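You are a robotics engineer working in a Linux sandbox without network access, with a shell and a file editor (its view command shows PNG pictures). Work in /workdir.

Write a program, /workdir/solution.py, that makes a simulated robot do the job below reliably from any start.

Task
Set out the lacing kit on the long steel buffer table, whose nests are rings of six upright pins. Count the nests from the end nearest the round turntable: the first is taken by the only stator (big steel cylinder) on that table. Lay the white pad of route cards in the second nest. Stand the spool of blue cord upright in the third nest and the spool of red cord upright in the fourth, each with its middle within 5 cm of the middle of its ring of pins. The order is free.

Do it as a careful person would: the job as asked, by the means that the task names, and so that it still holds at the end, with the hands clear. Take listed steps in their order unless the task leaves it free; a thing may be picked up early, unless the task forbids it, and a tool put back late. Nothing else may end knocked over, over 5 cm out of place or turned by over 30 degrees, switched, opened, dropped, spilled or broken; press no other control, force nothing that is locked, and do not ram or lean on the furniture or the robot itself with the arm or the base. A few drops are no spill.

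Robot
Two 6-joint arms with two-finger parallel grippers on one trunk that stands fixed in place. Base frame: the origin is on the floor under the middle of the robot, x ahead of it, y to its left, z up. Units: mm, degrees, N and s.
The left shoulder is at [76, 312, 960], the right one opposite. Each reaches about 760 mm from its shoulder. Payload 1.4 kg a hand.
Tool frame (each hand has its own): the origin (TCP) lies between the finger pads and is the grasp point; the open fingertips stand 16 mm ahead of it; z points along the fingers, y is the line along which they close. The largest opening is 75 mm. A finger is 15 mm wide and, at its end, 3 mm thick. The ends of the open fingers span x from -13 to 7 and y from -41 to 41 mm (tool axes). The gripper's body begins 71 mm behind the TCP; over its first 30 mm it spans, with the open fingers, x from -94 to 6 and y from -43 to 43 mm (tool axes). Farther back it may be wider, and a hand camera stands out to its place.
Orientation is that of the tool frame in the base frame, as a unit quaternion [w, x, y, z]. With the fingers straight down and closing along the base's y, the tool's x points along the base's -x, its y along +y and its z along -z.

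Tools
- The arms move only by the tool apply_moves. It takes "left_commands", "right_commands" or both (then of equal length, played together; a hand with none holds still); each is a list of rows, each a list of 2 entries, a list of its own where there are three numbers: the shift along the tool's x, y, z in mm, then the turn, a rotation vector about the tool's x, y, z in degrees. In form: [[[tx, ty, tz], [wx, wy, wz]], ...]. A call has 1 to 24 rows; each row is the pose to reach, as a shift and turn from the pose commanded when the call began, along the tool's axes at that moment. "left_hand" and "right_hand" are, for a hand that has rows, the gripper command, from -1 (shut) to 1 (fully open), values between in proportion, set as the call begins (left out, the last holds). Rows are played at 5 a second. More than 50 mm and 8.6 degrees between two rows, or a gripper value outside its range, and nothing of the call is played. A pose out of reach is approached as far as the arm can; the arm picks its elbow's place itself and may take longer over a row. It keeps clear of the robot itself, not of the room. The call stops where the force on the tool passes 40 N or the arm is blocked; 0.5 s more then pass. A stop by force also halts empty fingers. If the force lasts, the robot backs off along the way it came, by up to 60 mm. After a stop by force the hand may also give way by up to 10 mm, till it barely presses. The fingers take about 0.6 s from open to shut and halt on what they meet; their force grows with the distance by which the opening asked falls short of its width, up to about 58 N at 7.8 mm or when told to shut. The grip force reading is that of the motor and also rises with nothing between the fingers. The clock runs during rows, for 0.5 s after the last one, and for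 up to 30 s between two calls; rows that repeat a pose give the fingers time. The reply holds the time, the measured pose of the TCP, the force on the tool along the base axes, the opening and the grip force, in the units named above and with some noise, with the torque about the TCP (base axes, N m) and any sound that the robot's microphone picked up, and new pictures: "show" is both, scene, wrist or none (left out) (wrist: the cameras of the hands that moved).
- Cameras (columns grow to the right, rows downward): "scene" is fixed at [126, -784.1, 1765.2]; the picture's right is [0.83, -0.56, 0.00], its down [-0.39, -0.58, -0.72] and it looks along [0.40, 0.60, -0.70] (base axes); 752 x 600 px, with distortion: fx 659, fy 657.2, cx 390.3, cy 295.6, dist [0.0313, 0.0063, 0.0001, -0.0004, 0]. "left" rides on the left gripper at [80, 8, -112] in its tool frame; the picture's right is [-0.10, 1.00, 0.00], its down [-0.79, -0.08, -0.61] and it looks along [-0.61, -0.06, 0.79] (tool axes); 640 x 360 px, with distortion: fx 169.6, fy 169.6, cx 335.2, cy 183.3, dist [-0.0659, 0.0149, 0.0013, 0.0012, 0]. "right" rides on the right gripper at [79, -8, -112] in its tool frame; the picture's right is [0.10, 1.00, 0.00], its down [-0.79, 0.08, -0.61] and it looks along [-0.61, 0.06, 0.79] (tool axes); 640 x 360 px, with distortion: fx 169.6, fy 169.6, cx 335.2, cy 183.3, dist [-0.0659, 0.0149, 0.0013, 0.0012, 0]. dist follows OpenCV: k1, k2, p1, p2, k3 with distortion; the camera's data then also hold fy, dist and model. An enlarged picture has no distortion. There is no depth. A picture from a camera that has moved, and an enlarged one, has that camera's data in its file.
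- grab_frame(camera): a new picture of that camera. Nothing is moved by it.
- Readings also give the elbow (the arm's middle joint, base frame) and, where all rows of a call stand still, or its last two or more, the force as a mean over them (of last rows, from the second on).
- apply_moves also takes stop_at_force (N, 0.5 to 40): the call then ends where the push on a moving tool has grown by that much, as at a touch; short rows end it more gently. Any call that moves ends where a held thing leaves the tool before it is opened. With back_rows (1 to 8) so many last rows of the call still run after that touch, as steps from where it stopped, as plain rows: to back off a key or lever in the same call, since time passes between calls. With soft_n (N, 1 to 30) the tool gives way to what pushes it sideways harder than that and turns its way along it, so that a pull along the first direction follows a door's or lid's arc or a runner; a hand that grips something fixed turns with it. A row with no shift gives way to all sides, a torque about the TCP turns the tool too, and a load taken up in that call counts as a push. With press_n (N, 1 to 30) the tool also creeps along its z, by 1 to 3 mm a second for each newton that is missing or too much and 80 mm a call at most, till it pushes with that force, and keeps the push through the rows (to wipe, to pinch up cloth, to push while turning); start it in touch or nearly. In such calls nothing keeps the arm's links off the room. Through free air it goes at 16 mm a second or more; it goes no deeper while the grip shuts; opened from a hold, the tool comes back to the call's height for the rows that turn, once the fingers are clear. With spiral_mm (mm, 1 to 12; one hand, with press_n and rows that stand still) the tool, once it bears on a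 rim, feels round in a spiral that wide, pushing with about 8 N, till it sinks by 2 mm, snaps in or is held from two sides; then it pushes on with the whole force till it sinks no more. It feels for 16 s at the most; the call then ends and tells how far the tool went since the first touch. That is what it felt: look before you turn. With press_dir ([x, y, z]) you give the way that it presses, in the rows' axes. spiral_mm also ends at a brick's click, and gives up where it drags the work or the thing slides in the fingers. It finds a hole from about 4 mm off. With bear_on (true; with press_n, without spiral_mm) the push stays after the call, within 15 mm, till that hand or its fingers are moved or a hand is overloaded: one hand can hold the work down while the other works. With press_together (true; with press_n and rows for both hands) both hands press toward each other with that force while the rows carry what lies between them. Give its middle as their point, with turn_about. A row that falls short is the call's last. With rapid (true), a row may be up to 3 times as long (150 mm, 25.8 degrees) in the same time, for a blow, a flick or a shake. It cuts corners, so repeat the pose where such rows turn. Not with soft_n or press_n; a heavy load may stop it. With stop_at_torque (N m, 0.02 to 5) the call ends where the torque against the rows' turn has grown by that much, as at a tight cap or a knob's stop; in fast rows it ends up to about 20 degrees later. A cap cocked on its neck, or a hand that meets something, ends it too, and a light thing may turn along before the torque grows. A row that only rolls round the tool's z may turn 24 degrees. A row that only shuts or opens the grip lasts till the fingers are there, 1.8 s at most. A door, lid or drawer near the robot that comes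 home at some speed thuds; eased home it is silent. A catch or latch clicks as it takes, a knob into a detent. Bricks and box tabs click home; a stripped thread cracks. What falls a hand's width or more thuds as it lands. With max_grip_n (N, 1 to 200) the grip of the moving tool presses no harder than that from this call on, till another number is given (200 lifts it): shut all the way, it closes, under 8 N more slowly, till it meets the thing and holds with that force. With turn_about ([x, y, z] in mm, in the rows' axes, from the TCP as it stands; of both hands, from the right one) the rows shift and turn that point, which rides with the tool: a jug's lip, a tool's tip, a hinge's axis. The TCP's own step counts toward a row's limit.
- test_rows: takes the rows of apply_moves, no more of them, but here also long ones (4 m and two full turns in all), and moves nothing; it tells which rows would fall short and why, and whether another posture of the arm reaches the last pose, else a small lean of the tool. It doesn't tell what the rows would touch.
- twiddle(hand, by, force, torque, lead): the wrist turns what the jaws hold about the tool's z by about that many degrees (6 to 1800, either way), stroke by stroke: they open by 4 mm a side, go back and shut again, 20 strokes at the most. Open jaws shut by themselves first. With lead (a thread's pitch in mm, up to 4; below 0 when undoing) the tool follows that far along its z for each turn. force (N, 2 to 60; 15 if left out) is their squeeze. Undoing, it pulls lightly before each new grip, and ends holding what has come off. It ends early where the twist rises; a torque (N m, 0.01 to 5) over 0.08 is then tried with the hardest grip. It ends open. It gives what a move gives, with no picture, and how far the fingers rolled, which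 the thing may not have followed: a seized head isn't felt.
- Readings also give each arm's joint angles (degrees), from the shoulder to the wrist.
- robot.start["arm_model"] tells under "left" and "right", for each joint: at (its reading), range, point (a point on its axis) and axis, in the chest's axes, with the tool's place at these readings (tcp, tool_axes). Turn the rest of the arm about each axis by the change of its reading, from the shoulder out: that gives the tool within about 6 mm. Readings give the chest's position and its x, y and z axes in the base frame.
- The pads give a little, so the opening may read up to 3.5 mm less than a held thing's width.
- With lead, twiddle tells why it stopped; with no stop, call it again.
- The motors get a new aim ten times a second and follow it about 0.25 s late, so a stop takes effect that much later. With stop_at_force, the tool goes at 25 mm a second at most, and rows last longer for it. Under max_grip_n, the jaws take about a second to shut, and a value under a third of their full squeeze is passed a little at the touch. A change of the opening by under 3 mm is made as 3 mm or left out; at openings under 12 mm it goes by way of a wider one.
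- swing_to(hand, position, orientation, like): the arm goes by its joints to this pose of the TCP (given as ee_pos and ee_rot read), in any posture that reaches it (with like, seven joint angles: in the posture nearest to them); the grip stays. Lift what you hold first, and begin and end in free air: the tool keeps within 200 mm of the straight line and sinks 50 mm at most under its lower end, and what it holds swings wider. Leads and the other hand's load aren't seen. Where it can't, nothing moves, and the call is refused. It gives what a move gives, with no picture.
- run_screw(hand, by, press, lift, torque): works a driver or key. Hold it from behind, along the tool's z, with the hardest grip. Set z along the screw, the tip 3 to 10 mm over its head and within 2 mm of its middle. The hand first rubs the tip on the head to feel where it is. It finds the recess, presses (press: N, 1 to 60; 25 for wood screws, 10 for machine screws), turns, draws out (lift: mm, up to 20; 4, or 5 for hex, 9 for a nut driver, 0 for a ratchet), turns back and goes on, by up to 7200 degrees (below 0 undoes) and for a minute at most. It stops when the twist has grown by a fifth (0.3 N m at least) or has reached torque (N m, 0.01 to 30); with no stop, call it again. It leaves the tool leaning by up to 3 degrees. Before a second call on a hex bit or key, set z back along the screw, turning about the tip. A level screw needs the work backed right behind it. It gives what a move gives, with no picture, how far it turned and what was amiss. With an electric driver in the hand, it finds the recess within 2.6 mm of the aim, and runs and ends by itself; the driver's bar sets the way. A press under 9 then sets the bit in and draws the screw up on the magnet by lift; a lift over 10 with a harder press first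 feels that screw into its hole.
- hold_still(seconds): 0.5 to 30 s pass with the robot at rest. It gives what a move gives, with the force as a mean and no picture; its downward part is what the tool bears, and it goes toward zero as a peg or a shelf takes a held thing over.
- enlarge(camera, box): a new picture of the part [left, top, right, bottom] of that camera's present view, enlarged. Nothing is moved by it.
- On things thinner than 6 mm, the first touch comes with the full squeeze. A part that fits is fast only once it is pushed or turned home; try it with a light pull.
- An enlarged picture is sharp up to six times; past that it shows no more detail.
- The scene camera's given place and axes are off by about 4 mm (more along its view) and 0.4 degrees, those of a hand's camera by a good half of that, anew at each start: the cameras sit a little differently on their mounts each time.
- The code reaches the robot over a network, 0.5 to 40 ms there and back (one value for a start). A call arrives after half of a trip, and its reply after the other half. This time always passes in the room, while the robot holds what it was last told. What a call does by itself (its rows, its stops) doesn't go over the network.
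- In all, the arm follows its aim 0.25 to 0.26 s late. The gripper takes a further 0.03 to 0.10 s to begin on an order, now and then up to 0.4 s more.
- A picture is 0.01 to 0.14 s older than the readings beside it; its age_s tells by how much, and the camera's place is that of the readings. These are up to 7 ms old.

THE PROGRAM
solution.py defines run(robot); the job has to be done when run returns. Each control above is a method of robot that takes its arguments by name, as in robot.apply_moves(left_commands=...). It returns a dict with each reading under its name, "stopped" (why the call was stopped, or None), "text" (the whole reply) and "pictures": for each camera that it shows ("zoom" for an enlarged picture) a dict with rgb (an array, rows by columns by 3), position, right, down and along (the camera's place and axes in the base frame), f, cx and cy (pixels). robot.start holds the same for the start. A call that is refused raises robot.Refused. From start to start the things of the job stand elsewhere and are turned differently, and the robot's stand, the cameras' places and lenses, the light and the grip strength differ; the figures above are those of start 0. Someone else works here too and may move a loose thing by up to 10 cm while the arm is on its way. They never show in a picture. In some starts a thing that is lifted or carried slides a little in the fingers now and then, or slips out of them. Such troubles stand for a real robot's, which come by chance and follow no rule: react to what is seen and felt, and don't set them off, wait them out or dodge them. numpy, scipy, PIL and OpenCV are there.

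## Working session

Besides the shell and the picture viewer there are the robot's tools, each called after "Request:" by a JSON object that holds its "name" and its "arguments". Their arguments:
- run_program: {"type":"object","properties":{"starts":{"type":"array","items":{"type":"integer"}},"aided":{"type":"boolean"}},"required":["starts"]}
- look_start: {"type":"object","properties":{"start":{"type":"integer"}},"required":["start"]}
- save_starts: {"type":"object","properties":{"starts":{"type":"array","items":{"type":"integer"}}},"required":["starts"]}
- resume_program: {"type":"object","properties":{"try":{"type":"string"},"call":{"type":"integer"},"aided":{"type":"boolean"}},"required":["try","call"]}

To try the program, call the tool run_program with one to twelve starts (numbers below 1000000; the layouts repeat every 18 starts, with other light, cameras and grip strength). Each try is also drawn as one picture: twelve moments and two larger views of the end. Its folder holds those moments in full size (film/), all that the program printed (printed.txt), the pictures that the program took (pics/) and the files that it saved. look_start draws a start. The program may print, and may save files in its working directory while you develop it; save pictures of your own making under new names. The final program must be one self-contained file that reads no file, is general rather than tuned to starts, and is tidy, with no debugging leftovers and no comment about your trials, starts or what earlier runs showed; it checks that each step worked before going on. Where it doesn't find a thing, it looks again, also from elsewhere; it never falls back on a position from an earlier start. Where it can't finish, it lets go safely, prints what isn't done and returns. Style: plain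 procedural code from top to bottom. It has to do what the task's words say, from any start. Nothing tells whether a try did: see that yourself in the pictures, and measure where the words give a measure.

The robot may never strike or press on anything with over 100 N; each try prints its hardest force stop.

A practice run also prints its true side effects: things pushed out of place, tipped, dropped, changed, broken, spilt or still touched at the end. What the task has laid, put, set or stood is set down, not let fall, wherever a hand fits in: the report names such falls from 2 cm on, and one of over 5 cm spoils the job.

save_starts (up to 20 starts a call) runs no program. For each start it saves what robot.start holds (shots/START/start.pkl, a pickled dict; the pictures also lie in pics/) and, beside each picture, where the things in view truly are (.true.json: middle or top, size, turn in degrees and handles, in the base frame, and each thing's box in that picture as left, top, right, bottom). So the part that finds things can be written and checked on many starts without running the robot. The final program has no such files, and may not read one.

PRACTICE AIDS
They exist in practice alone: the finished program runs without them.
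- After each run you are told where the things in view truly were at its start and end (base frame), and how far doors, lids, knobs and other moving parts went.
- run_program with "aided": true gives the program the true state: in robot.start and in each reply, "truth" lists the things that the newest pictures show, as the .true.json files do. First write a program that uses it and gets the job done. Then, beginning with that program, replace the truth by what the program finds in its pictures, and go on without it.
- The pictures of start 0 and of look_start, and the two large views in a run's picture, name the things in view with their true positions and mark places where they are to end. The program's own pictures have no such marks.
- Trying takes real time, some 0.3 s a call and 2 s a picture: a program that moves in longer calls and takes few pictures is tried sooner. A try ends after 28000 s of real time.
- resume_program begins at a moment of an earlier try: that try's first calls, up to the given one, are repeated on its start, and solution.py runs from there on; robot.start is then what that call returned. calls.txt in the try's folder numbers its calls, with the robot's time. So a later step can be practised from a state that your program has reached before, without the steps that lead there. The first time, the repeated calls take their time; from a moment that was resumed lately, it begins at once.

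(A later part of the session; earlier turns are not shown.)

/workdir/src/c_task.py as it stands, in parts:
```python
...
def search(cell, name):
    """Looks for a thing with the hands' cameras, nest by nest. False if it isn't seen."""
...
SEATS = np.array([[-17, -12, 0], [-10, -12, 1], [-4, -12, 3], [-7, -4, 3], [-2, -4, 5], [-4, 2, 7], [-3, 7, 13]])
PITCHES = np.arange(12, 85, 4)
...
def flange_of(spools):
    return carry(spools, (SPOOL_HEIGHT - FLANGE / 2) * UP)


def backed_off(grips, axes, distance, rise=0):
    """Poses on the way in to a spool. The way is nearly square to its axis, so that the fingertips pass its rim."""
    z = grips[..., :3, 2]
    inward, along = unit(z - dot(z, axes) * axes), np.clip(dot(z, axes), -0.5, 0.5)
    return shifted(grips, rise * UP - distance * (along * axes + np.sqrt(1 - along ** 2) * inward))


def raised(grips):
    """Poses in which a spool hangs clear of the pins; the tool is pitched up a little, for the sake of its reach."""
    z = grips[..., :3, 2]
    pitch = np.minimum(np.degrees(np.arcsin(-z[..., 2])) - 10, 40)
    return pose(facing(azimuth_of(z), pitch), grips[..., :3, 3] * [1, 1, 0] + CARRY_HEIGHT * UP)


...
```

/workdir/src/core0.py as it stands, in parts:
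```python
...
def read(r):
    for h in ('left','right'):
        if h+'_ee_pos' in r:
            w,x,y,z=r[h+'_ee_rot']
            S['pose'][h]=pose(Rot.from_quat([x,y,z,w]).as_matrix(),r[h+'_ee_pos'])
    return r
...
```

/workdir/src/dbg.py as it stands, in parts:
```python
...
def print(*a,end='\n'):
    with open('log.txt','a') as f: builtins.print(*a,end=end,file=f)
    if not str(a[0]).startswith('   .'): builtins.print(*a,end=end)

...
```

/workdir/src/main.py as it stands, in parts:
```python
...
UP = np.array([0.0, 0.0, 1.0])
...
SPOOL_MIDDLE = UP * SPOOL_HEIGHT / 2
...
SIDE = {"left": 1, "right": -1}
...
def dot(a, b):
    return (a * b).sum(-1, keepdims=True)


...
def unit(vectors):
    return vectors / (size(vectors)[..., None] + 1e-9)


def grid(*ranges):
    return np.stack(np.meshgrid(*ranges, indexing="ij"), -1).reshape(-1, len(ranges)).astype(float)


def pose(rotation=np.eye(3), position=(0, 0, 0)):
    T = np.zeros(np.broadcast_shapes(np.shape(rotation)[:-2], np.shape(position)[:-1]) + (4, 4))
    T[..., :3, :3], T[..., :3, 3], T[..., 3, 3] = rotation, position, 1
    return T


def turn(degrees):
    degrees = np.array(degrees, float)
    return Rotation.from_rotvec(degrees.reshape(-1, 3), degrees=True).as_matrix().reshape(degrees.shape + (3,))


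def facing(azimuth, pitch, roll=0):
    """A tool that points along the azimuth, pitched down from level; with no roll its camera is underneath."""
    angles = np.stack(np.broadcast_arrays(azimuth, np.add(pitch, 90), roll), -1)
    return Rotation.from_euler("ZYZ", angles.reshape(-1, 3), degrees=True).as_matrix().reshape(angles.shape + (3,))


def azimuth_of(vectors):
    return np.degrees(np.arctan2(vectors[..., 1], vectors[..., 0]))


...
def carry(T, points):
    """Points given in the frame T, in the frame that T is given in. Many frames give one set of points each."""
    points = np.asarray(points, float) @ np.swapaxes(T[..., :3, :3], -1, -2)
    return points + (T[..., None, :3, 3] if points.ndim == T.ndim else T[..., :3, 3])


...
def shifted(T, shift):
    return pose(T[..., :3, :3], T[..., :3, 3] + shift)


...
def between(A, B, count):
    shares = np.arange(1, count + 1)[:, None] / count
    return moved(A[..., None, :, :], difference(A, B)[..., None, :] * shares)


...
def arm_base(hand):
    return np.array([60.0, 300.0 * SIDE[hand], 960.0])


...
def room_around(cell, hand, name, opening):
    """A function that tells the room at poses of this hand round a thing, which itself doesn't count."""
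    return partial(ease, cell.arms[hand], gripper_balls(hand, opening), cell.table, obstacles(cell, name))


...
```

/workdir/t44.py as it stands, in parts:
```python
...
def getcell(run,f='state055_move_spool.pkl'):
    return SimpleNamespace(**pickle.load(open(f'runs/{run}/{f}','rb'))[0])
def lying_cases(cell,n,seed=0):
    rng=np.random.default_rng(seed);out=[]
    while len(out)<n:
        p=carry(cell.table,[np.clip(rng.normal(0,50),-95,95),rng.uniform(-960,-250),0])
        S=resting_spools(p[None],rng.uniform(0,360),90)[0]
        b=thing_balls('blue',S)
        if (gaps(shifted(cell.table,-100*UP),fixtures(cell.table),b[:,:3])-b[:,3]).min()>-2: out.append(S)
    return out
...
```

Request:
{"name": "run_program", "arguments": {"starts": [0,1,2,3,5,7,8,9,10,11,12,16]}}

```text
start 0: the program ran to its end; ended at 398 s after 203 calls; force stops 0; side effects: spool tipped; picture: runs/041_start0/film.png
truly, at the start (base frame, mm): lacing cord spool middle [545.0, -128.0, 1039.0], turned -82.0 degrees; buffer table fourth nest top [532.0, -500.0, 1000.0], turned 90.0 degrees; lacing cord spool middle [626.0, 90.0, 1039.0], turned 172.0 degrees; buffer table third nest top [532.0, -195.0, 1000.0], turned 90.0 degrees; pad of route cards middle [530.0, 350.0, 1210.0], turned 90.0 degrees; buffer table second nest top [532.0, 110.0, 1000.0], turned 90.0 degrees; stator middle [532.0, 415.0, 1152.0], turned 78.0 degrees
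truly, at the end (base frame, mm): lacing cord spool middle [540.0, -503.0, 1039.0], turned -125.0 degrees; buffer table fourth nest top [532.0, -500.0, 1000.0], turned 90.0 degrees; lacing cord spool middle [535.0, -199.0, 1039.0], turned -45.0 degrees; buffer table third nest top [532.0, -195.0, 1000.0], turned 90.0 degrees; pad of route cards middle [534.0, 104.0, 1005.0], turned 38.0 degrees; buffer table second nest top [532.0, 110.0, 1000.0], turned 90.0 degrees; stator middle [532.0, 415.0, 1152.0], turned 78.0 degrees
The right hand takes the red spool from [ 555. -131.] to [ 539. -503.]
The red spool has slipped out of the right hand
The right hand takes the red spool from [ 600. -472.] to [ 539. -503.]
The left hand takes the blue spool from [638.  87.] to [484. 126.]
The blue spool has slipped out of the left hand
The left hand takes the blue spool from [458.  89.] to [484. 126.]
The right hand takes the blue spool from [484. 128.] to [ 542. -198.]
The right arm stopped: stopped in row 8 (right hand): the held thing left the tool; the commanded pose is now the measured one
The blue spool has slipped out of the right hand
The left hand takes the blue spool from [549. 207.] to [524.  86.]
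The right hand takes the blue spool from [528.  86.] to [ 542. -198.]
The left hand takes the pad from [ 541.  346. 1210.]
The red spool is in nest 4
The blue spool is in nest 3
The pad is in nest 2

start 1: the program ran to its end; ended at 338 s after 172 calls; force stops 0; side effects: spool was dropped, not set down; lacing cord spool was let fall 7 cm into its place; picture: runs/041_start1/film.png
truly, at the start (base frame, mm): lacing cord spool middle [510.0, -248.0, 1039.0], turned -72.0 degrees; buffer table fourth nest top [532.0, -500.0, 1000.0], turned 90.0 degrees; lacing cord spool middle [604.0, 123.0, 1039.0], turned -48.0 degrees; buffer table third nest top [532.0, -195.0, 1000.0], turned 90.0 degrees; pad of route cards middle [530.0, 350.0, 1210.0], turned 90.0 degrees; buffer table second nest top [532.0, 110.0, 1000.0], turned 90.0 degrees; stator middle [532.0, 415.0, 1152.0], turned 78.0 degrees
truly, at the end (base frame, mm): lacing cord spool middle [535.0, -501.0, 1039.0], turned 147.0 degrees; buffer table fourth nest top [532.0, -500.0, 1000.0], turned 90.0 degrees; lacing cord spool middle [536.0, -195.0, 1039.0], turned -93.0 degrees; buffer table third nest top [532.0, -195.0, 1000.0], turned 90.0 degrees; pad of route cards middle [538.0, 102.0, 1005.0], turned 40.0 degrees; buffer table second nest top [532.0, 110.0, 1000.0], turned 90.0 degrees; stator middle [532.0, 415.0, 1152.0], turned 78.0 degrees
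The right hand takes the red spool from [ 510. -253.] to [ 530. -506.]
The red spool isn't where it was
The right hand takes the red spool from [ 569. -269.] to [ 530. -506.]
The red spool has slipped out of the right hand
The right hand takes the red spool from [ 468. -477.] to [ 530. -506.]
The left hand takes the blue spool from [605. 118.] to [473. 128.]
The blue spool has slipped out of the left hand
The left hand takes the blue spool from [547. 130.] to [473. 128.]
The right hand takes the blue spool from [477. 126.] to [ 532. -201.]
The pad is nowhere to be seen
The left hand takes the pad from [ 534.  344. 1209.]
The red spool is in nest 4
The blue spool is in nest 3
The pad is in nest 2

start 2: the program ran to its end; ended at 248 s after 125 calls; force stops 0; side effects: spool tipped; spool was dropped, not set down; lacing cord spool was let fall 6 cm into its place; picture: runs/041_start2/film.png
truly, at the start (base frame, mm): lacing cord spool middle [534.0, -169.0, 1039.0], turned 105.0 degrees; buffer table fourth nest top [532.0, -500.0, 1000.0], turned 90.0 degrees; lacing cord spool middle [568.0, 101.0, 1039.0], turned -127.0 degrees; buffer table third nest top [532.0, -195.0, 1000.0], turned 90.0 degrees; pad of route cards middle [530.0, 350.0, 1210.0], turned 90.0 degrees; buffer table second nest top [532.0, 110.0, 1000.0], turned 90.0 degrees; stator middle [532.0, 415.0, 1152.0], turned 78.0 degrees; lacing cord spool middle [532.0, -709.0, 1039.0], turned 90.0 degrees
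truly, at the end (base frame, mm): lacing cord spool middle [538.0, -502.0, 1039.0], turned 71.0 degrees; buffer table fourth nest top [532.0, -500.0, 1000.0], turned 90.0 degrees; lacing cord spool middle [646.0, 63.0, 1031.0], turned -86.0 degrees; buffer table third nest top [532.0, -195.0, 1000.0], turned 90.0 degrees; pad of route cards middle [530.0, 350.0, 1210.0], turned 90.0 degrees; buffer table second nest top [532.0, 110.0, 1000.0], turned 90.0 degrees; stator middle [532.0, 415.0, 1152.0], turned 78.0 degrees; lacing cord spool middle [532.0, -709.0, 1039.0], turned 90.0 degrees
The right hand takes the red spool from [ 529. -167.] to [ 529. -498.]
The red spool isn't where it was
The right hand takes the red spool from [ 445. -161.] to [ 529. -498.]
The red spool has slipped out of the right hand
The right hand takes the red spool from [ 546. -357.] to [ 529. -498.]
The left hand takes the blue spool from [559. 103.] to [524.  75.]
The blue spool has slipped out of the left hand
The left hand takes the blue spool from [586.  76.] to [524.  75.]
The right hand takes the blue spool from [529.  72.] to [ 526. -193.]
The right arm stopped: stopped in row 1 (right hand): the held thing left the tool; the commanded pose is now the measured one
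The blue spool has slipped out of the right hand
There is no way to move the blue spool
There is no way to move the blue spool
The pad's nest isn't free
The pad's nest isn't free
The pad's nest isn't free
The red spool is in nest 4
Not done: the blue spool hasn't been set down in nest 3
Not done: the pad hasn't been set down in nest 2

start 3: the program ran to its end; ended at 237 s after 129 calls; force stops 0; side effects: spool was dropped, not set down; lacing cord spool was let fall 9 cm into its place; picture: runs/041_start3/film.png
truly, at the start (base frame, mm): lacing cord spool middle [544.0, -220.0, 1039.0], turned 93.0 degrees; buffer table fourth nest top [532.0, -500.0, 1000.0], turned 90.0 degrees; lacing cord spool middle [562.0, 81.0, 1039.0], turned 5.0 degrees; buffer table third nest top [532.0, -195.0, 1000.0], turned 90.0 degrees; pad of route cards middle [530.0, 350.0, 1210.0], turned 90.0 degrees; buffer table second nest top [532.0, 110.0, 1000.0], turned 90.0 degrees; stator middle [532.0, 415.0, 1152.0], turned 78.0 degrees
truly, at the end (base frame, mm): lacing cord spool middle [535.0, -503.0, 1039.0], turned 71.0 degrees; buffer table fourth nest top [532.0, -500.0, 1000.0], turned 90.0 degrees; lacing cord spool middle [539.0, -195.0, 1039.0], turned 1.0 degrees; buffer table third nest top [532.0, -195.0, 1000.0], turned 90.0 degrees; pad of route cards middle [537.0, 105.0, 1005.0], turned 43.0 degrees; buffer table second nest top [532.0, 110.0, 1000.0], turned 90.0 degrees; stator middle [532.0, 415.0, 1152.0], turned 78.0 degrees; lacing cord spool middle [532.0, -759.0, 1039.0], turned 90.0 degrees
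The right hand takes the red spool from [ 541. -209.] to [ 530. -489.]
The red spool has slipped out of the right hand
The right hand takes the red spool from [ 507. -344.] to [ 530. -489.]
The red spool isn't where it was
The right hand takes the red spool from [ 540. -350.] to [ 530. -489.]
The right hand takes the blue spool from [558.  92.] to [ 529. -184.]
The blue spool has slipped out of the right hand
The right hand takes the blue spool from [ 587. -154.] to [ 529. -184.]
The left hand takes the pad from [ 527.  361. 1209.]
The red spool is in nest 4
The blue spool is in nest 3
The pad is in nest 2

start 5: the program ran to its end; ended at 242 s after 136 calls; force stops 0; side effects: none; picture: runs/041_start5/film.png
truly, at the start (base frame, mm): lacing cord spool middle [482.0, -224.0, 1039.0], turned -110.0 degrees; buffer table fourth nest top [532.0, -500.0, 1000.0], turned 90.0 degrees; lacing cord spool middle [480.0, 93.0, 1039.0], turned -116.0 degrees; buffer table third nest top [532.0, -195.0, 1000.0], turned 90.0 degrees; pad of route cards middle [530.0, 350.0, 1210.0], turned 90.0 degrees; buffer table second nest top [532.0, 110.0, 1000.0], turned 90.0 degrees; stator middle [532.0, 415.0, 1152.0], turned 78.0 degrees; lacing cord spool middle [532.0, -714.0, 1039.0], turned 90.0 degrees
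truly, at the end (base frame, mm): lacing cord spool middle [540.0, -503.0, 1039.0], turned -119.0 degrees; buffer table fourth nest top [532.0, -500.0, 1000.0], turned 90.0 degrees; lacing cord spool middle [538.0, -195.0, 1039.0], turned 170.0 degrees; buffer table third nest top [532.0, -195.0, 1000.0], turned 90.0 degrees; pad of route cards middle [538.0, 96.0, 1005.0], turned 33.0 degrees; buffer table second nest top [532.0, 110.0, 1000.0], turned 90.0 degrees; stator middle [532.0, 415.0, 1152.0], turned 78.0 degrees; lacing cord spool middle [532.0, -714.0, 1039.0], turned 90.0 degrees
The right hand takes the red spool from [ 488. -225.] to [ 536. -502.]
The red spool isn't where it was
The right hand takes the red spool from [ 564. -280.] to [ 536. -502.]
The red spool has slipped out of the right hand
The right hand takes the red spool from [ 544. -352.] to [ 536. -502.]
The right hand takes the blue spool from [489.  90.] to [ 538. -197.]
The blue spool has slipped out of the right hand
The right hand takes the blue spool from [514.  83.] to [ 538. -197.]
The left hand takes the pad from [ 540.  349. 1210.]
The red spool is in nest 4
The blue spool is in nest 3
The pad is in nest 2

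start 7: the program ran to its end; ended at 259 s after 137 calls; force stops 0; side effects: spool was dropped, not set down; lacing cord spool was let fall 8 cm into its place; picture: runs/041_start7/film.png
truly, at the start (base frame, mm): lacing cord spool middle [577.0, -162.0, 1039.0], turned 8.0 degrees; buffer table fourth nest top [532.0, -500.0, 1000.0], turned 90.0 degrees; lacing cord spool middle [501.0, 51.0, 1039.0], turned 50.0 degrees; buffer table third nest top [532.0, -195.0, 1000.0], turned 90.0 degrees; pad of route cards middle [530.0, 350.0, 1210.0], turned 90.0 degrees; buffer table second nest top [532.0, 110.0, 1000.0], turned 90.0 degrees; stator middle [532.0, 415.0, 1152.0], turned 78.0 degrees
truly, at the end (base frame, mm): lacing cord spool middle [540.0, -501.0, 1039.0], turned -55.0 degrees; buffer table fourth nest top [532.0, -500.0, 1000.0], turned 90.0 degrees; lacing cord spool middle [538.0, -192.0, 1039.0], turned -144.0 degrees; buffer table third nest top [532.0, -195.0, 1000.0], turned 90.0 degrees; pad of route cards middle [545.0, 101.0, 1005.0], turned 44.0 degrees; buffer table second nest top [532.0, 110.0, 1000.0], turned 90.0 degrees; stator middle [532.0, 415.0, 1152.0], turned 78.0 degrees; lacing cord spool middle [532.0, -769.0, 1039.0], turned 90.0 degrees
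The right hand takes the red spool from [ 573. -164.] to [ 526. -502.]
The red spool has slipped out of the right hand
The right hand takes the red spool from [ 597. -461.] to [ 526. -502.]
The right hand takes the blue spool from [498.  49.] to [ 529. -197.]
The blue spool has slipped out of the right hand
The right hand takes the blue spool from [519. -54.] to [ 529. -197.]
The left hand takes the pad from [ 531.  348. 1210.]
The red spool is in nest 4
The blue spool is in nest 3
The pad is in nest 2

start 8: the program ran to its end; ended at 285 s after 159 calls; force stops 0; side effects: spool was dropped, not set down; lacing cord spool was let fall 7 cm into its place; picture: runs/041_start8/film.png
truly, at the start (base frame, mm): lacing cord spool middle [458.0, -220.0, 1039.0], turned -23.0 degrees; buffer table fourth nest top [532.0, -500.0, 1000.0], turned 90.0 degrees; lacing cord spool middle [563.0, 92.0, 1039.0], turned 127.0 degrees; pad of route cards middle [530.0, 350.0, 1210.0], turned 90.0 degrees; buffer table second nest top [532.0, 110.0, 1000.0], turned 90.0 degrees; stator middle [532.0, 415.0, 1152.0], turned 78.0 degrees; short-lead varnished stator middle [58.0, 867.0, 948.0], turned -84.0 degrees
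truly, at the end (base frame, mm): lacing cord spool middle [537.0, -503.0, 1039.0], turned -110.0 degrees; buffer table fourth nest top [532.0, -500.0, 1000.0], turned 90.0 degrees; lacing cord spool middle [535.0, -192.0, 1039.0], turned 56.0 degrees; buffer table third nest top [532.0, -195.0, 1000.0], turned 90.0 degrees; pad of route cards middle [533.0, 98.0, 1005.0], turned 39.0 degrees; buffer table second nest top [532.0, 110.0, 1000.0], turned 90.0 degrees; stator middle [532.0, 415.0, 1152.0], turned 78.0 degrees
The right hand takes the red spool from [ 462. -219.] to [ 535. -500.]
The red spool isn't where it was
The right hand takes the red spool from [ 519. -242.] to [ 535. -500.]
The red spool has slipped out of the right hand
The right hand takes the red spool from [ 572. -467.] to [ 535. -500.]
The left hand takes the blue spool from [568.  92.] to [516.  89.]
The blue spool has slipped out of the left hand
The left hand takes the blue spool from [577.  71.] to [516.  89.]
The right hand takes the blue spool from [524.  85.] to [ 536. -195.]
The left hand takes the pad from [ 534.  350. 1209.]
The red spool is in nest 4
The blue spool is in nest 3
The pad is in nest 2

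start 9: the program ran to its end; ended at 282 s after 146 calls; force stops 0; side effects: spool tipped; spool tipped; picture: runs/041_start9/film.png
truly, at the start (base frame, mm): lacing cord spool middle [520.0, -224.0, 1039.0], turned -77.0 degrees; buffer table fourth nest top [482.0, -500.0, 1000.0], turned 90.0 degrees; lacing cord spool middle [447.0, 135.0, 1039.0], turned -30.0 degrees; buffer table third nest top [482.0, -195.0, 1000.0], turned 90.0 degrees; pad of route cards middle [480.0, 350.0, 1210.0], turned 90.0 degrees; buffer table second nest top [482.0, 110.0, 1000.0], turned 90.0 degrees; stator middle [482.0, 415.0, 1152.0], turned 78.0 degrees
truly, at the end (base frame, mm): lacing cord spool middle [484.0, -499.0, 1039.0], turned 33.0 degrees; buffer table fourth nest top [482.0, -500.0, 1000.0], turned 90.0 degrees; lacing cord spool middle [489.0, -196.0, 1039.0], turned 134.0 degrees; buffer table third nest top [482.0, -195.0, 1000.0], turned 90.0 degrees; pad of route cards middle [493.0, 100.0, 1005.0], turned 43.0 degrees; buffer table second nest top [482.0, 110.0, 1000.0], turned 90.0 degrees; stator middle [482.0, 415.0, 1152.0], turned 78.0 degrees; lacing cord spool middle [540.0, -805.0, 1039.0], turned 90.0 degrees
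The right hand takes the red spool from [ 515. -218.] to [ 478. -494.]
The red spool has slipped out of the right hand
The right hand takes the red spool from [ 551. -538.] to [ 478. -494.]
The right hand takes the blue spool from [442. 142.] to [ 477. -189.]
The blue spool has slipped out of the right hand
The right hand takes the blue spool from [ 467. -120.] to [ 477. -189.]
The right arm stopped: stopped in row 7 (right hand): the held thing left the tool; the commanded pose is now the measured one
The blue spool has slipped out of the right hand
The right hand takes the blue spool from [ 466. -116.] to [ 477. -189.]
The left hand takes the pad from [ 475.  357. 1210.]
The red spool is in nest 4
The blue spool is in nest 3
The pad is in nest 2

start 10: the program ran to its end; ended at 252 s after 131 calls; force stops 0; side effects: spool tipped; spool tipped; picture: runs/041_start10/film.png
truly, at the start (base frame, mm): lacing cord spool middle [529.0, -210.0, 1039.0], turned 149.0 degrees; buffer table fourth nest top [532.0, -500.0, 1000.0], turned 90.0 degrees; lacing cord spool middle [472.0, 158.0, 1039.0], turned -57.0 degrees; buffer table third nest top [532.0, -195.0, 1000.0], turned 90.0 degrees; pad of route cards middle [530.0, 350.0, 1210.0], turned 90.0 degrees; buffer table second nest top [532.0, 110.0, 1000.0], turned 90.0 degrees; stator middle [532.0, 415.0, 1152.0], turned 78.0 degrees
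truly, at the end (base frame, mm): 
The right hand takes the red spool from [ 530. -221.] to [ 534. -511.]
The red spool has slipped out of the right hand
The right hand takes the red spool from [ 624. -373.] to [ 534. -511.]
The right hand takes the blue spool from [472. 150.] to [ 533. -206.]
The blue spool has slipped out of the right hand
The right hand takes the blue spool from [509. -65.] to [ 533. -206.]
The left hand takes the pad from [ 529.  339. 1208.]
The red spool is in nest 4
The blue spool is in nest 3
The pad is in nest 2

start 11: the program ran to its end; ended at 235 s after 124 calls; force stops 0; side effects: spool was dropped, not set down; lacing cord spool was let fall 8 cm into its place; picture: runs/041_start11/film.png
truly, at the start (base frame, mm): lacing cord spool middle [502.0, -248.0, 1039.0], turned -117.0 degrees; buffer table fourth nest top [482.0, -500.0, 1000.0], turned 90.0 degrees; lacing cord spool middle [542.0, 108.0, 1039.0], turned 87.0 degrees; buffer table third nest top [482.0, -195.0, 1000.0], turned 90.0 degrees; pad of route cards middle [480.0, 350.0, 1210.0], turned 90.0 degrees; buffer table second nest top [482.0, 110.0, 1000.0], turned 90.0 degrees; stator middle [482.0, 415.0, 1152.0], turned 78.0 degrees; lacing cord spool middle [426.0, -805.0, 1039.0], turned 90.0 degrees
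truly, at the end (base frame, mm): lacing cord spool middle [490.0, -502.0, 1039.0], turned 175.0 degrees; buffer table fourth nest top [482.0, -500.0, 1000.0], turned 90.0 degrees; lacing cord spool middle [490.0, -193.0, 1039.0], turned 59.0 degrees; buffer table third nest top [482.0, -195.0, 1000.0], turned 90.0 degrees; pad of route cards middle [494.0, 95.0, 1005.0], turned 46.0 degrees; buffer table second nest top [482.0, 110.0, 1000.0], turned 90.0 degrees; stator middle [482.0, 415.0, 1152.0], turned 78.0 degrees; lacing cord spool middle [426.0, -805.0, 1039.0], turned 90.0 degrees
The right hand takes the red spool from [ 503. -249.] to [ 483. -501.]
The red spool has slipped out of the right hand
The right hand takes the red spool from [ 523. -465.] to [ 483. -501.]
The left hand takes the blue spool from [543. 108.] to [464.  90.]
The left arm stopped: stopped in row 5 (left hand): the held thing left the tool; the commanded pose is now the measured one
The blue spool has slipped out of the left hand
The right hand takes the blue spool from [522.  69.] to [ 483. -196.]
The left hand takes the pad from [ 483.  350. 1210.]
The red spool is in nest 4
The blue spool is in nest 3
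The pad is in nest 2

start 12: the program ran to its end; ended at 215 s after 111 calls; force stops 0; side effects: spool tipped; spool was dropped, not set down; picture: runs/041_start12/film.png
truly, at the start (base frame, mm): lacing cord spool middle [527.0, -126.0, 1039.0], turned -2.0 degrees; buffer table fourth nest top [532.0, -500.0, 1000.0], turned 90.0 degrees; lacing cord spool middle [547.0, 134.0, 1039.0], turned -3.0 degrees; buffer table third nest top [532.0, -195.0, 1000.0], turned 90.0 degrees; pad of route cards middle [530.0, 350.0, 1210.0], turned 90.0 degrees; buffer table second nest top [532.0, 110.0, 1000.0], turned 90.0 degrees; stator middle [532.0, 415.0, 1152.0], turned 78.0 degrees; lacing cord spool middle [532.0, -707.0, 1039.0], turned 90.0 degrees
truly, at the end (base frame, mm): lacing cord spool middle [538.0, -506.0, 1039.0], turned -53.0 degrees; buffer table fourth nest top [532.0, -500.0, 1000.0], turned 90.0 degrees; lacing cord spool middle [790.0, 51.0, 881.0], turned -40.0 degrees; buffer table third nest top [532.0, -195.0, 1000.0], turned 90.0 degrees; pad of route cards middle [530.0, 350.0, 1210.0], turned 90.0 degrees; buffer table second nest top [532.0, 110.0, 1000.0], turned 90.0 degrees; stator middle [532.0, 415.0, 1152.0], turned 78.0 degrees; lacing cord spool middle [532.0, -707.0, 1039.0], turned 90.0 degrees
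The right hand takes the red spool from [ 527. -125.] to [ 533. -499.]
The red spool has slipped out of the right hand
The right hand takes the red spool from [ 511. -118.] to [ 533. -499.]
The left hand takes the blue spool from [547. 135.] to [512.  91.]
The blue spool isn't where it was
The left hand takes the blue spool from [589. 164.] to [512.  91.]
The blue spool has slipped out of the left hand
The blue spool is nowhere to be seen
The blue spool is nowhere to be seen
The pad's nest isn't free
The pad's nest isn't free
The pad's nest isn't free
The red spool is in nest 4
Not done: the blue spool hasn't been set down in nest 3
Not done: the pad hasn't been set down in nest 2

start 16: the program ran to its end; ended at 249 s after 127 calls; force stops 0; side effects: spool tipped; picture: runs/041_start16/film.png
truly, at the start (base frame, mm): lacing cord spool middle [473.0, -68.0, 1039.0], turned 104.0 degrees; buffer table fourth nest top [532.0, -400.0, 1000.0], turned 90.0 degrees; lacing cord spool middle [590.0, 223.0, 1039.0], turned 110.0 degrees; buffer table third nest top [532.0, -95.0, 1000.0], turned 90.0 degrees; pad of route cards middle [530.0, 450.0, 1210.0], turned 90.0 degrees; buffer table second nest top [532.0, 210.0, 1000.0], turned 90.0 degrees; stator middle [532.0, 515.0, 1152.0], turned 78.0 degrees
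truly, at the end (base frame, mm): lacing cord spool middle [538.0, -401.0, 1039.0], turned -138.0 degrees; lacing cord spool middle [531.0, -97.0, 1039.0], turned 168.0 degrees; pad of route cards middle [536.0, 210.0, 1005.0], turned 30.0 degrees; buffer table second nest top [532.0, 210.0, 1000.0], turned 90.0 degrees; stator middle [532.0, 515.0, 1152.0], turned 78.0 degrees; lacing cord spool middle [532.0, -748.0, 1039.0], turned 90.0 degrees
The right hand takes the red spool from [466. -70.] to [ 525. -402.]
The red spool has slipped out of the right hand
The right hand takes the red spool from [560. -24.] to [ 525. -402.]
The left hand takes the blue spool from [582. 222.] to [525. -97.]
The blue spool has slipped out of the left hand
The left hand takes the blue spool from [576.  68.] to [525. -97.]
The left hand takes the pad from [ 523.  451. 1210.]
The red spool is in nest 4
The blue spool is in nest 3
The pad is in nest 2
```

```bash
cd /workdir && cat > t46.py <<'EOF'
import re,glob,sys
import numpy as np
np.set_printoptions(suppress=True,precision=0,linewidth=200)
def vec(s): return np.array([float(x) for x in s.split()])
for run in sys.argv[1:]:
    L=open(run+'/log.txt').read().split('\n');out=[]
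    last={}
    for l in L:
        m=re.search(r'find (\w+) \[(.*?)\] tilt (\d+) yaw (-?\d+)',l)
        if m: last[m[1]]=vec(m[2])
    drop=None
    for i,l in enumerate(L):
        m=re.search(r'DROPPED (\w+) at \[(.*?)\]',l)
        if m: drop=vec(m[2])
        m=re.search(r'The (\w+) spool has slipped',l)
        if m:
            for k in L[i:]:
                f=re.search(r'find %s \[(.*?)\] tilt (\d+) yaw (-?\d+)'%m[1],k)
                if f:
                    p=vec(f[1]);t=np.radians(int(f[2]));a=np.radians(int(f[3]));mid=p[:2]+39*np.sin(t)*np.array([np.cos(a),np.sin(a)])
                    out.append(f"{m[1]} {'forced at '+str(drop) if drop is not None else 'natural'} tilt {f[2]} yaw {f[3]} mid {mid} dist {np.hypot(*(mid-last[m[1]][:2])):.0f}");break
            drop=None
    print(run[5:],*out,sep='\n    ')
EOF
python t46.py runs/041* runs/031_start63
```

```text
041_start0
    red forced at [ 536. -444. 1152.] tilt 0 yaw -0 mid [ 600. -472.] dist 64
    blue forced at [ 525.  115. 1166.] tilt 90 yaw 80 mid [465. 128.] dist 340
    blue natural tilt 90 yaw 58 mid [529. 173.] dist 376
041_start1
    red forced at [ 531. -472. 1164.] tilt 0 yaw -0 mid [ 468. -477.] dist 71
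    blue forced at [ 522.  125. 1158.] tilt 0 yaw -0 mid [547. 130.] dist 329
041_start10
    red forced at [ 531. -325. 1155.] tilt 90 yaw -13 mid [ 586. -363.] dist 155
    blue forced at [ 507.  -47. 1159.] tilt 90 yaw -81 mid [ 515. -104.] dist 100
041_start11
    red forced at [ 482. -459. 1154.] tilt 0 yaw 0 mid [ 523. -465.] dist 48
    blue forced at [ 476.   94. 1164.] tilt 0 yaw -0 mid [522.  70.] dist 262
041_start12
    red forced at [ 529. -127. 1153.] tilt 0 yaw -0 mid [ 511. -118.] dist 387
041_start16
    red forced at [ 488. -196. 1155.] tilt 20 yaw -178 mid [547. -24.] dist 378
    blue forced at [ 551.   55. 1162.] tilt 0 yaw -0 mid [576.  68.] dist 174
041_start2
    red forced at [ 495. -365. 1156.] tilt 0 yaw -0 mid [ 546. -357.] dist 144
    blue forced at [ 543.   87. 1156.] tilt 0 yaw -0 mid [586.  76.] dist 16
    blue natural tilt 90 yaw -3 mid [635.  60.] dist 38
041_start3
    red forced at [ 532. -371. 1166.] tilt 90 yaw 164 mid [ 469. -334.] dist 171
    blue forced at [ 532. -175. 1160.] tilt 0 yaw -0 mid [ 587. -154.] dist 60
041_start5
    red forced at [ 559. -316. 1157.] tilt 0 yaw -0 mid [ 544. -352.] dist 155
    blue forced at [ 498.   83. 1151.] tilt 0 yaw -0 mid [514.  83.] dist 283
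041_start7
    red forced at [ 529. -459. 1154.] tilt 0 yaw -0 mid [ 597. -461.] dist 77
    blue forced at [ 520.  -86. 1150.] tilt 0 yaw -0 mid [519. -54.] dist 143
041_start8
    red forced at [ 536. -465. 1168.] tilt 0 yaw -0 mid [ 572. -467.] dist 48
    blue forced at [ 550.   91. 1144.] tilt 0 yaw -0 mid [577.  71.] dist 267
041_start9
    red forced at [ 480. -432. 1153.] tilt 90 yaw 9 mid [ 512. -543.] dist 62
    blue forced at [ 462.  -33. 1156.] tilt 0 yaw -0 mid [ 467. -120.] dist 71
    blue natural tilt 0 yaw -0 mid [ 466. -116.] dist 75
031_start63
    red natural tilt 0 yaw -0 mid [ 512. -228.] dist 277
    blue natural tilt 90 yaw -18 mid [ 524. -178.] dist 54
```

```bash
cd /workdir && for r in 041_start2 041_start0 038_start66 038_start69 041_start9; do echo == $r; grep -v "  . text" runs/$r/log.txt | grep -B16 -A1 "left the tool" | grep "plan_spool\|take_hold\|left the tool\|find\|follow .* False" | cut -c1-170; grep "  . text" runs/$r/log.txt | grep -o "right_ee_pos[^|]*|\|right_contact[^|]*|\|right_grip[^|]*|"| tr '\n' ' '; echo; done; grep -c "plan_spool None" runs/041*/log.txt
```

```text
== 041_start2
   . find blue [529.9  71.5 998.4] tilt 0 yaw 0 rel [  6.3 -40.1  -1.6]
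   . find blue [530.4  71.8 998.5] tilt 0 yaw -0 rel [  6.8 -39.8  -1.5]
   . find blue [530.4  71.9 998.5] tilt 0 yaw 0 rel [  6.8 -39.7  -1.5]
   . take_hold True w 66.6 f 16.7 at [ 533.2   75.7 1055.1] inhand [48.9 -0.8 27.9]
The right arm stopped: stopped in row 1 (right hand): the held thing left the tool; the commanded pose is now the measured one
   . follow right False go [-3.3 -1.6 28.6  2.5 -3.5  0. ] miss [ 0.9  2.  -5.4 -0.3  0.9  0.2] slack 39
right_ee_pos: [548.9, 83.5, 1147.2] | right_contact_force: [-5.2, -4.5, -4.4] | right_gripper_width: 61.6 | right_grip_force: 0.0 | 
== 041_start0
   . find blue [ 482.8  127.4 1001.1] tilt 0 yaw -0 rel [-61.2  19.7   1.1]
   . find blue [485.2 127.9 998.3] tilt 0 yaw 0 rel [-58.8  20.2  -1.7]
   . take_hold True w 67.8 f 16.2 at [ 487.3  129.3 1055.8] inhand [49.1  0.2 25.1]
The right arm stopped: stopped in row 8 (right hand): the held thing left the tool; the commanded pose is now the measured one
   . follow right False go [ 0.  -0.  89.2  4.5 -8.9  0. ] miss [  4.5   1.1 -19.3  -2.    1.6  -0.1] slack 55
right_ee_pos: [486.5, 125.7, 1117.9] | right_contact_force: [0.9, 2.0, -0.6] | right_gripper_width: 63.4 | right_grip_force: 0.1 | 
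== 038_start66
   . find red [ 522.7 -126.3  999.4] tilt 0 yaw -0 rel [-5.4 69.4 -0.6]
   . find red [ 523.1 -126.6  998.6] tilt 0 yaw -0 rel [-5.  69.2 -1.4]
   . take_hold True w 68.2 f 20.0 at [ 521.7 -125.8 1055.3] inhand [41.3 -0.2 37.3]
The right arm stopped: stopped in row 8 (right hand): the held thing left the tool; the commanded pose is now the measured one
   . follow right False go [ 0.   0.  89.7 -2.6 -9.6 -0. ] miss [  3.1  -0.8 -18.    0.4   2.6  -0.2] slack 34
right_ee_pos: [531.4, -125.8, 1131.1] | right_contact_force: [0.1, -0.5, -0.2] | right_gripper_width: 62.0 | right_grip_force: 0.0 | 
== 038_start69
   . find blue [440.8  76.8 998.6] tilt 0 yaw -0 rel [-39.1  15.1  -1.4]
   . find blue [440.9  76.9 998.8] tilt 0 yaw -0 rel [-39.1  15.2  -1.2]
   . find blue [440.8  76.8 998.9] tilt 0 yaw -0 rel [-39.1  15.1  -1.1]
   . take_hold True w 67.2 f 16.8 at [ 440.6   76.6 1055.5] inhand [39.7  1.1 37.3]
The right arm stopped: stopped in row 8 (right hand): the held thing left the tool; the commanded pose is now the measured one
   . follow right False go [ 0.   0.  89.5  4.3 -9.   0.2] miss [ 4.  -0.6 -6.7 -0.4  1.   0. ] slack 43
right_ee_pos: [454.9, 74.1, 1142.4] | right_contact_force: [-0.6, -0.2, -0.4] | right_gripper_width: 61.6 | right_grip_force: 0.1 | 
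== 041_start9
   . find blue [ 465.3 -120.8  999. ] tilt 0 yaw -0 rel [-11.6  67.9  -1. ]
   . find blue [ 465.4 -121.   999.2] tilt 0 yaw 0 rel [-11.5  67.8  -0.8]
   . find blue [ 465.7 -121.1  998.6] tilt 0 yaw -0 rel [-11.2  67.6  -1.4]
   . take_hold True w 68.2 f 16.0 at [ 464.  -120.4 1055.8] inhand [43.4  0.  38.6]
The right arm stopped: stopped in row 7 (right hand): the held thing left the tool; the commanded pose is now the measured one
   . follow right False go [ 0.   0.  89.2 -4.3 -9.   0.2] miss [  2.5   3.2 -23.5   1.6   3.3   0.1] slack 25
right_ee_pos: [475.7, -124.5, 1121.9] | right_contact_force: [3.7, 1.7, 3.5] | right_gripper_width: 62.2 | right_grip_force: 0.1 | 
runs/041_start0/log.txt:1
runs/041_start1/log.txt:0
runs/041_start10/log.txt:1
runs/041_start11/log.txt:0
runs/041_start12/log.txt:0
runs/041_start16/log.txt:0
runs/041_start2/log.txt:4
runs/041_start3/log.txt:0
runs/041_start5/log.txt:0
runs/041_start7/log.txt:0
runs/041_start8/log.txt:0
runs/041_start9/log.txt:1
```

```bash
cd /workdir && cat > t47.py <<'EOF'
exec(open('t44.py').read())
def parts(cell,hand,S,seats=SEATS):
    spools=S[None]
    offset, side, seat = grid(range(-84, 85, 6), [1, -1], range(len(seats))).T
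    seat = seats[seat.astype(int)]
    flanges = flange_of(spools)[:, None, None]
    z = facing(azimuth_of(flanges - arm_base(hand)) + offset, PITCHES[:, None])[..., 2]
    axes = np.broadcast_to(spools[:, None, None, :3, 2], z.shape)
    y = side[:, None] * unit(np.cross(axes, z));x = np.cross(y, z)
    grips = pose(np.stack([x, y, z], -1), flanges - seat[:, :1] * x - seat[:, 1:2] * z)
    ok = (dot(axes, z) < np.where(dot(axes, x) < 0, 0.72, 0.15))[...,0]
    room_at=room_around(cell,hand,'blue',75);G=grips[ok];A=axes[ok];r=room_at(G)
    k=r>1;G,A,r=G[k],A[k],r[k]
    if not len(G): return np.zeros((0,9))
    return np.column_stack([r,*room_at(np.array([backed_off(G,A,d) for d in(20,40,60)]+[backed_off(G,A,70,45),shifted(G,30*UP),*np.moveaxis(between(shifted(G,30*UP),raised(G),2),1,0)])),G[:,2,0]])
if __name__=='__main__' and sys.argv[0]=='t47.py':
    cell=getcell('038_start70');cell.things['red']=None
    cell.table=pose(position=[532,415,1000]);cell.things['pad']=cell.table@pose(turn(90*UP),[-2,-65,209.75])
    for a in cell.arms.values(): a.twist=np.eye(3);a.offset=np.zeros(3)
    R=[]
    for S in lying_cases(cell,200):
        S=shifted(S,[0,0,0])
        P=np.vstack([parts(cell,h,S) for h in SIDE]);X=P[P[:,8]<0.15]
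        def best(P,cols): return P[:,cols].min(1).max() if len(P) else 0
        R.append([carry(S,SPOOL_MIDDLE)[0]-532,best(X,range(8)),best(P,range(8)),best(X,[0,1,2,3,5,6,7]),best(X,[0,1,2,5,6,7]),best(X,[0,1,2,3,4]),best(X,[0,1,2,5]),best(X,[0]),best(P,[0])])
    R=np.array(R)
    for n,c in zip(['now','no x rule','no outside','no 60/outside','no way up','20,40,up30','grip only','grip only no x'],R.T[1:]):
        print(n,[(c>t).mean().round(2) for t in(1,4,8)],'far half',[(c[R[:,0]>20]>t).mean().round(2) for t in(1,4,8)])
EOF
export OMP_NUM_THREADS=1; time python t47.py | sed 's/np.float64//g'
```

```text
now [(0.8), (0.62), (0.32)] far half [(0.53), (0.29), (0.12)]
no x rule [(0.8), (0.62), (0.34)] far half [(0.54), (0.29), (0.12)]
no outside [(0.82), (0.68), (0.5)] far half [(0.56), (0.32), (0.17)]
no 60/outside [(0.82), (0.68), (0.51)] far half [(0.56), (0.32), (0.17)]
no way up [(0.84), (0.68), (0.34)] far half [(0.63), (0.42), (0.12)]
20,40,up30 [(0.88), (0.8), (0.58)] far half [(0.68), (0.56), (0.25)]
grip only [(0.9), (0.84), (0.69)] far half [(0.75), (0.68), (0.44)]
grip only no x [(0.9), (0.84), (0.69)] far half [(0.75), (0.68), (0.44)]
real	0m28.224s
user	0m27.278s
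sys	0m0.717s
```

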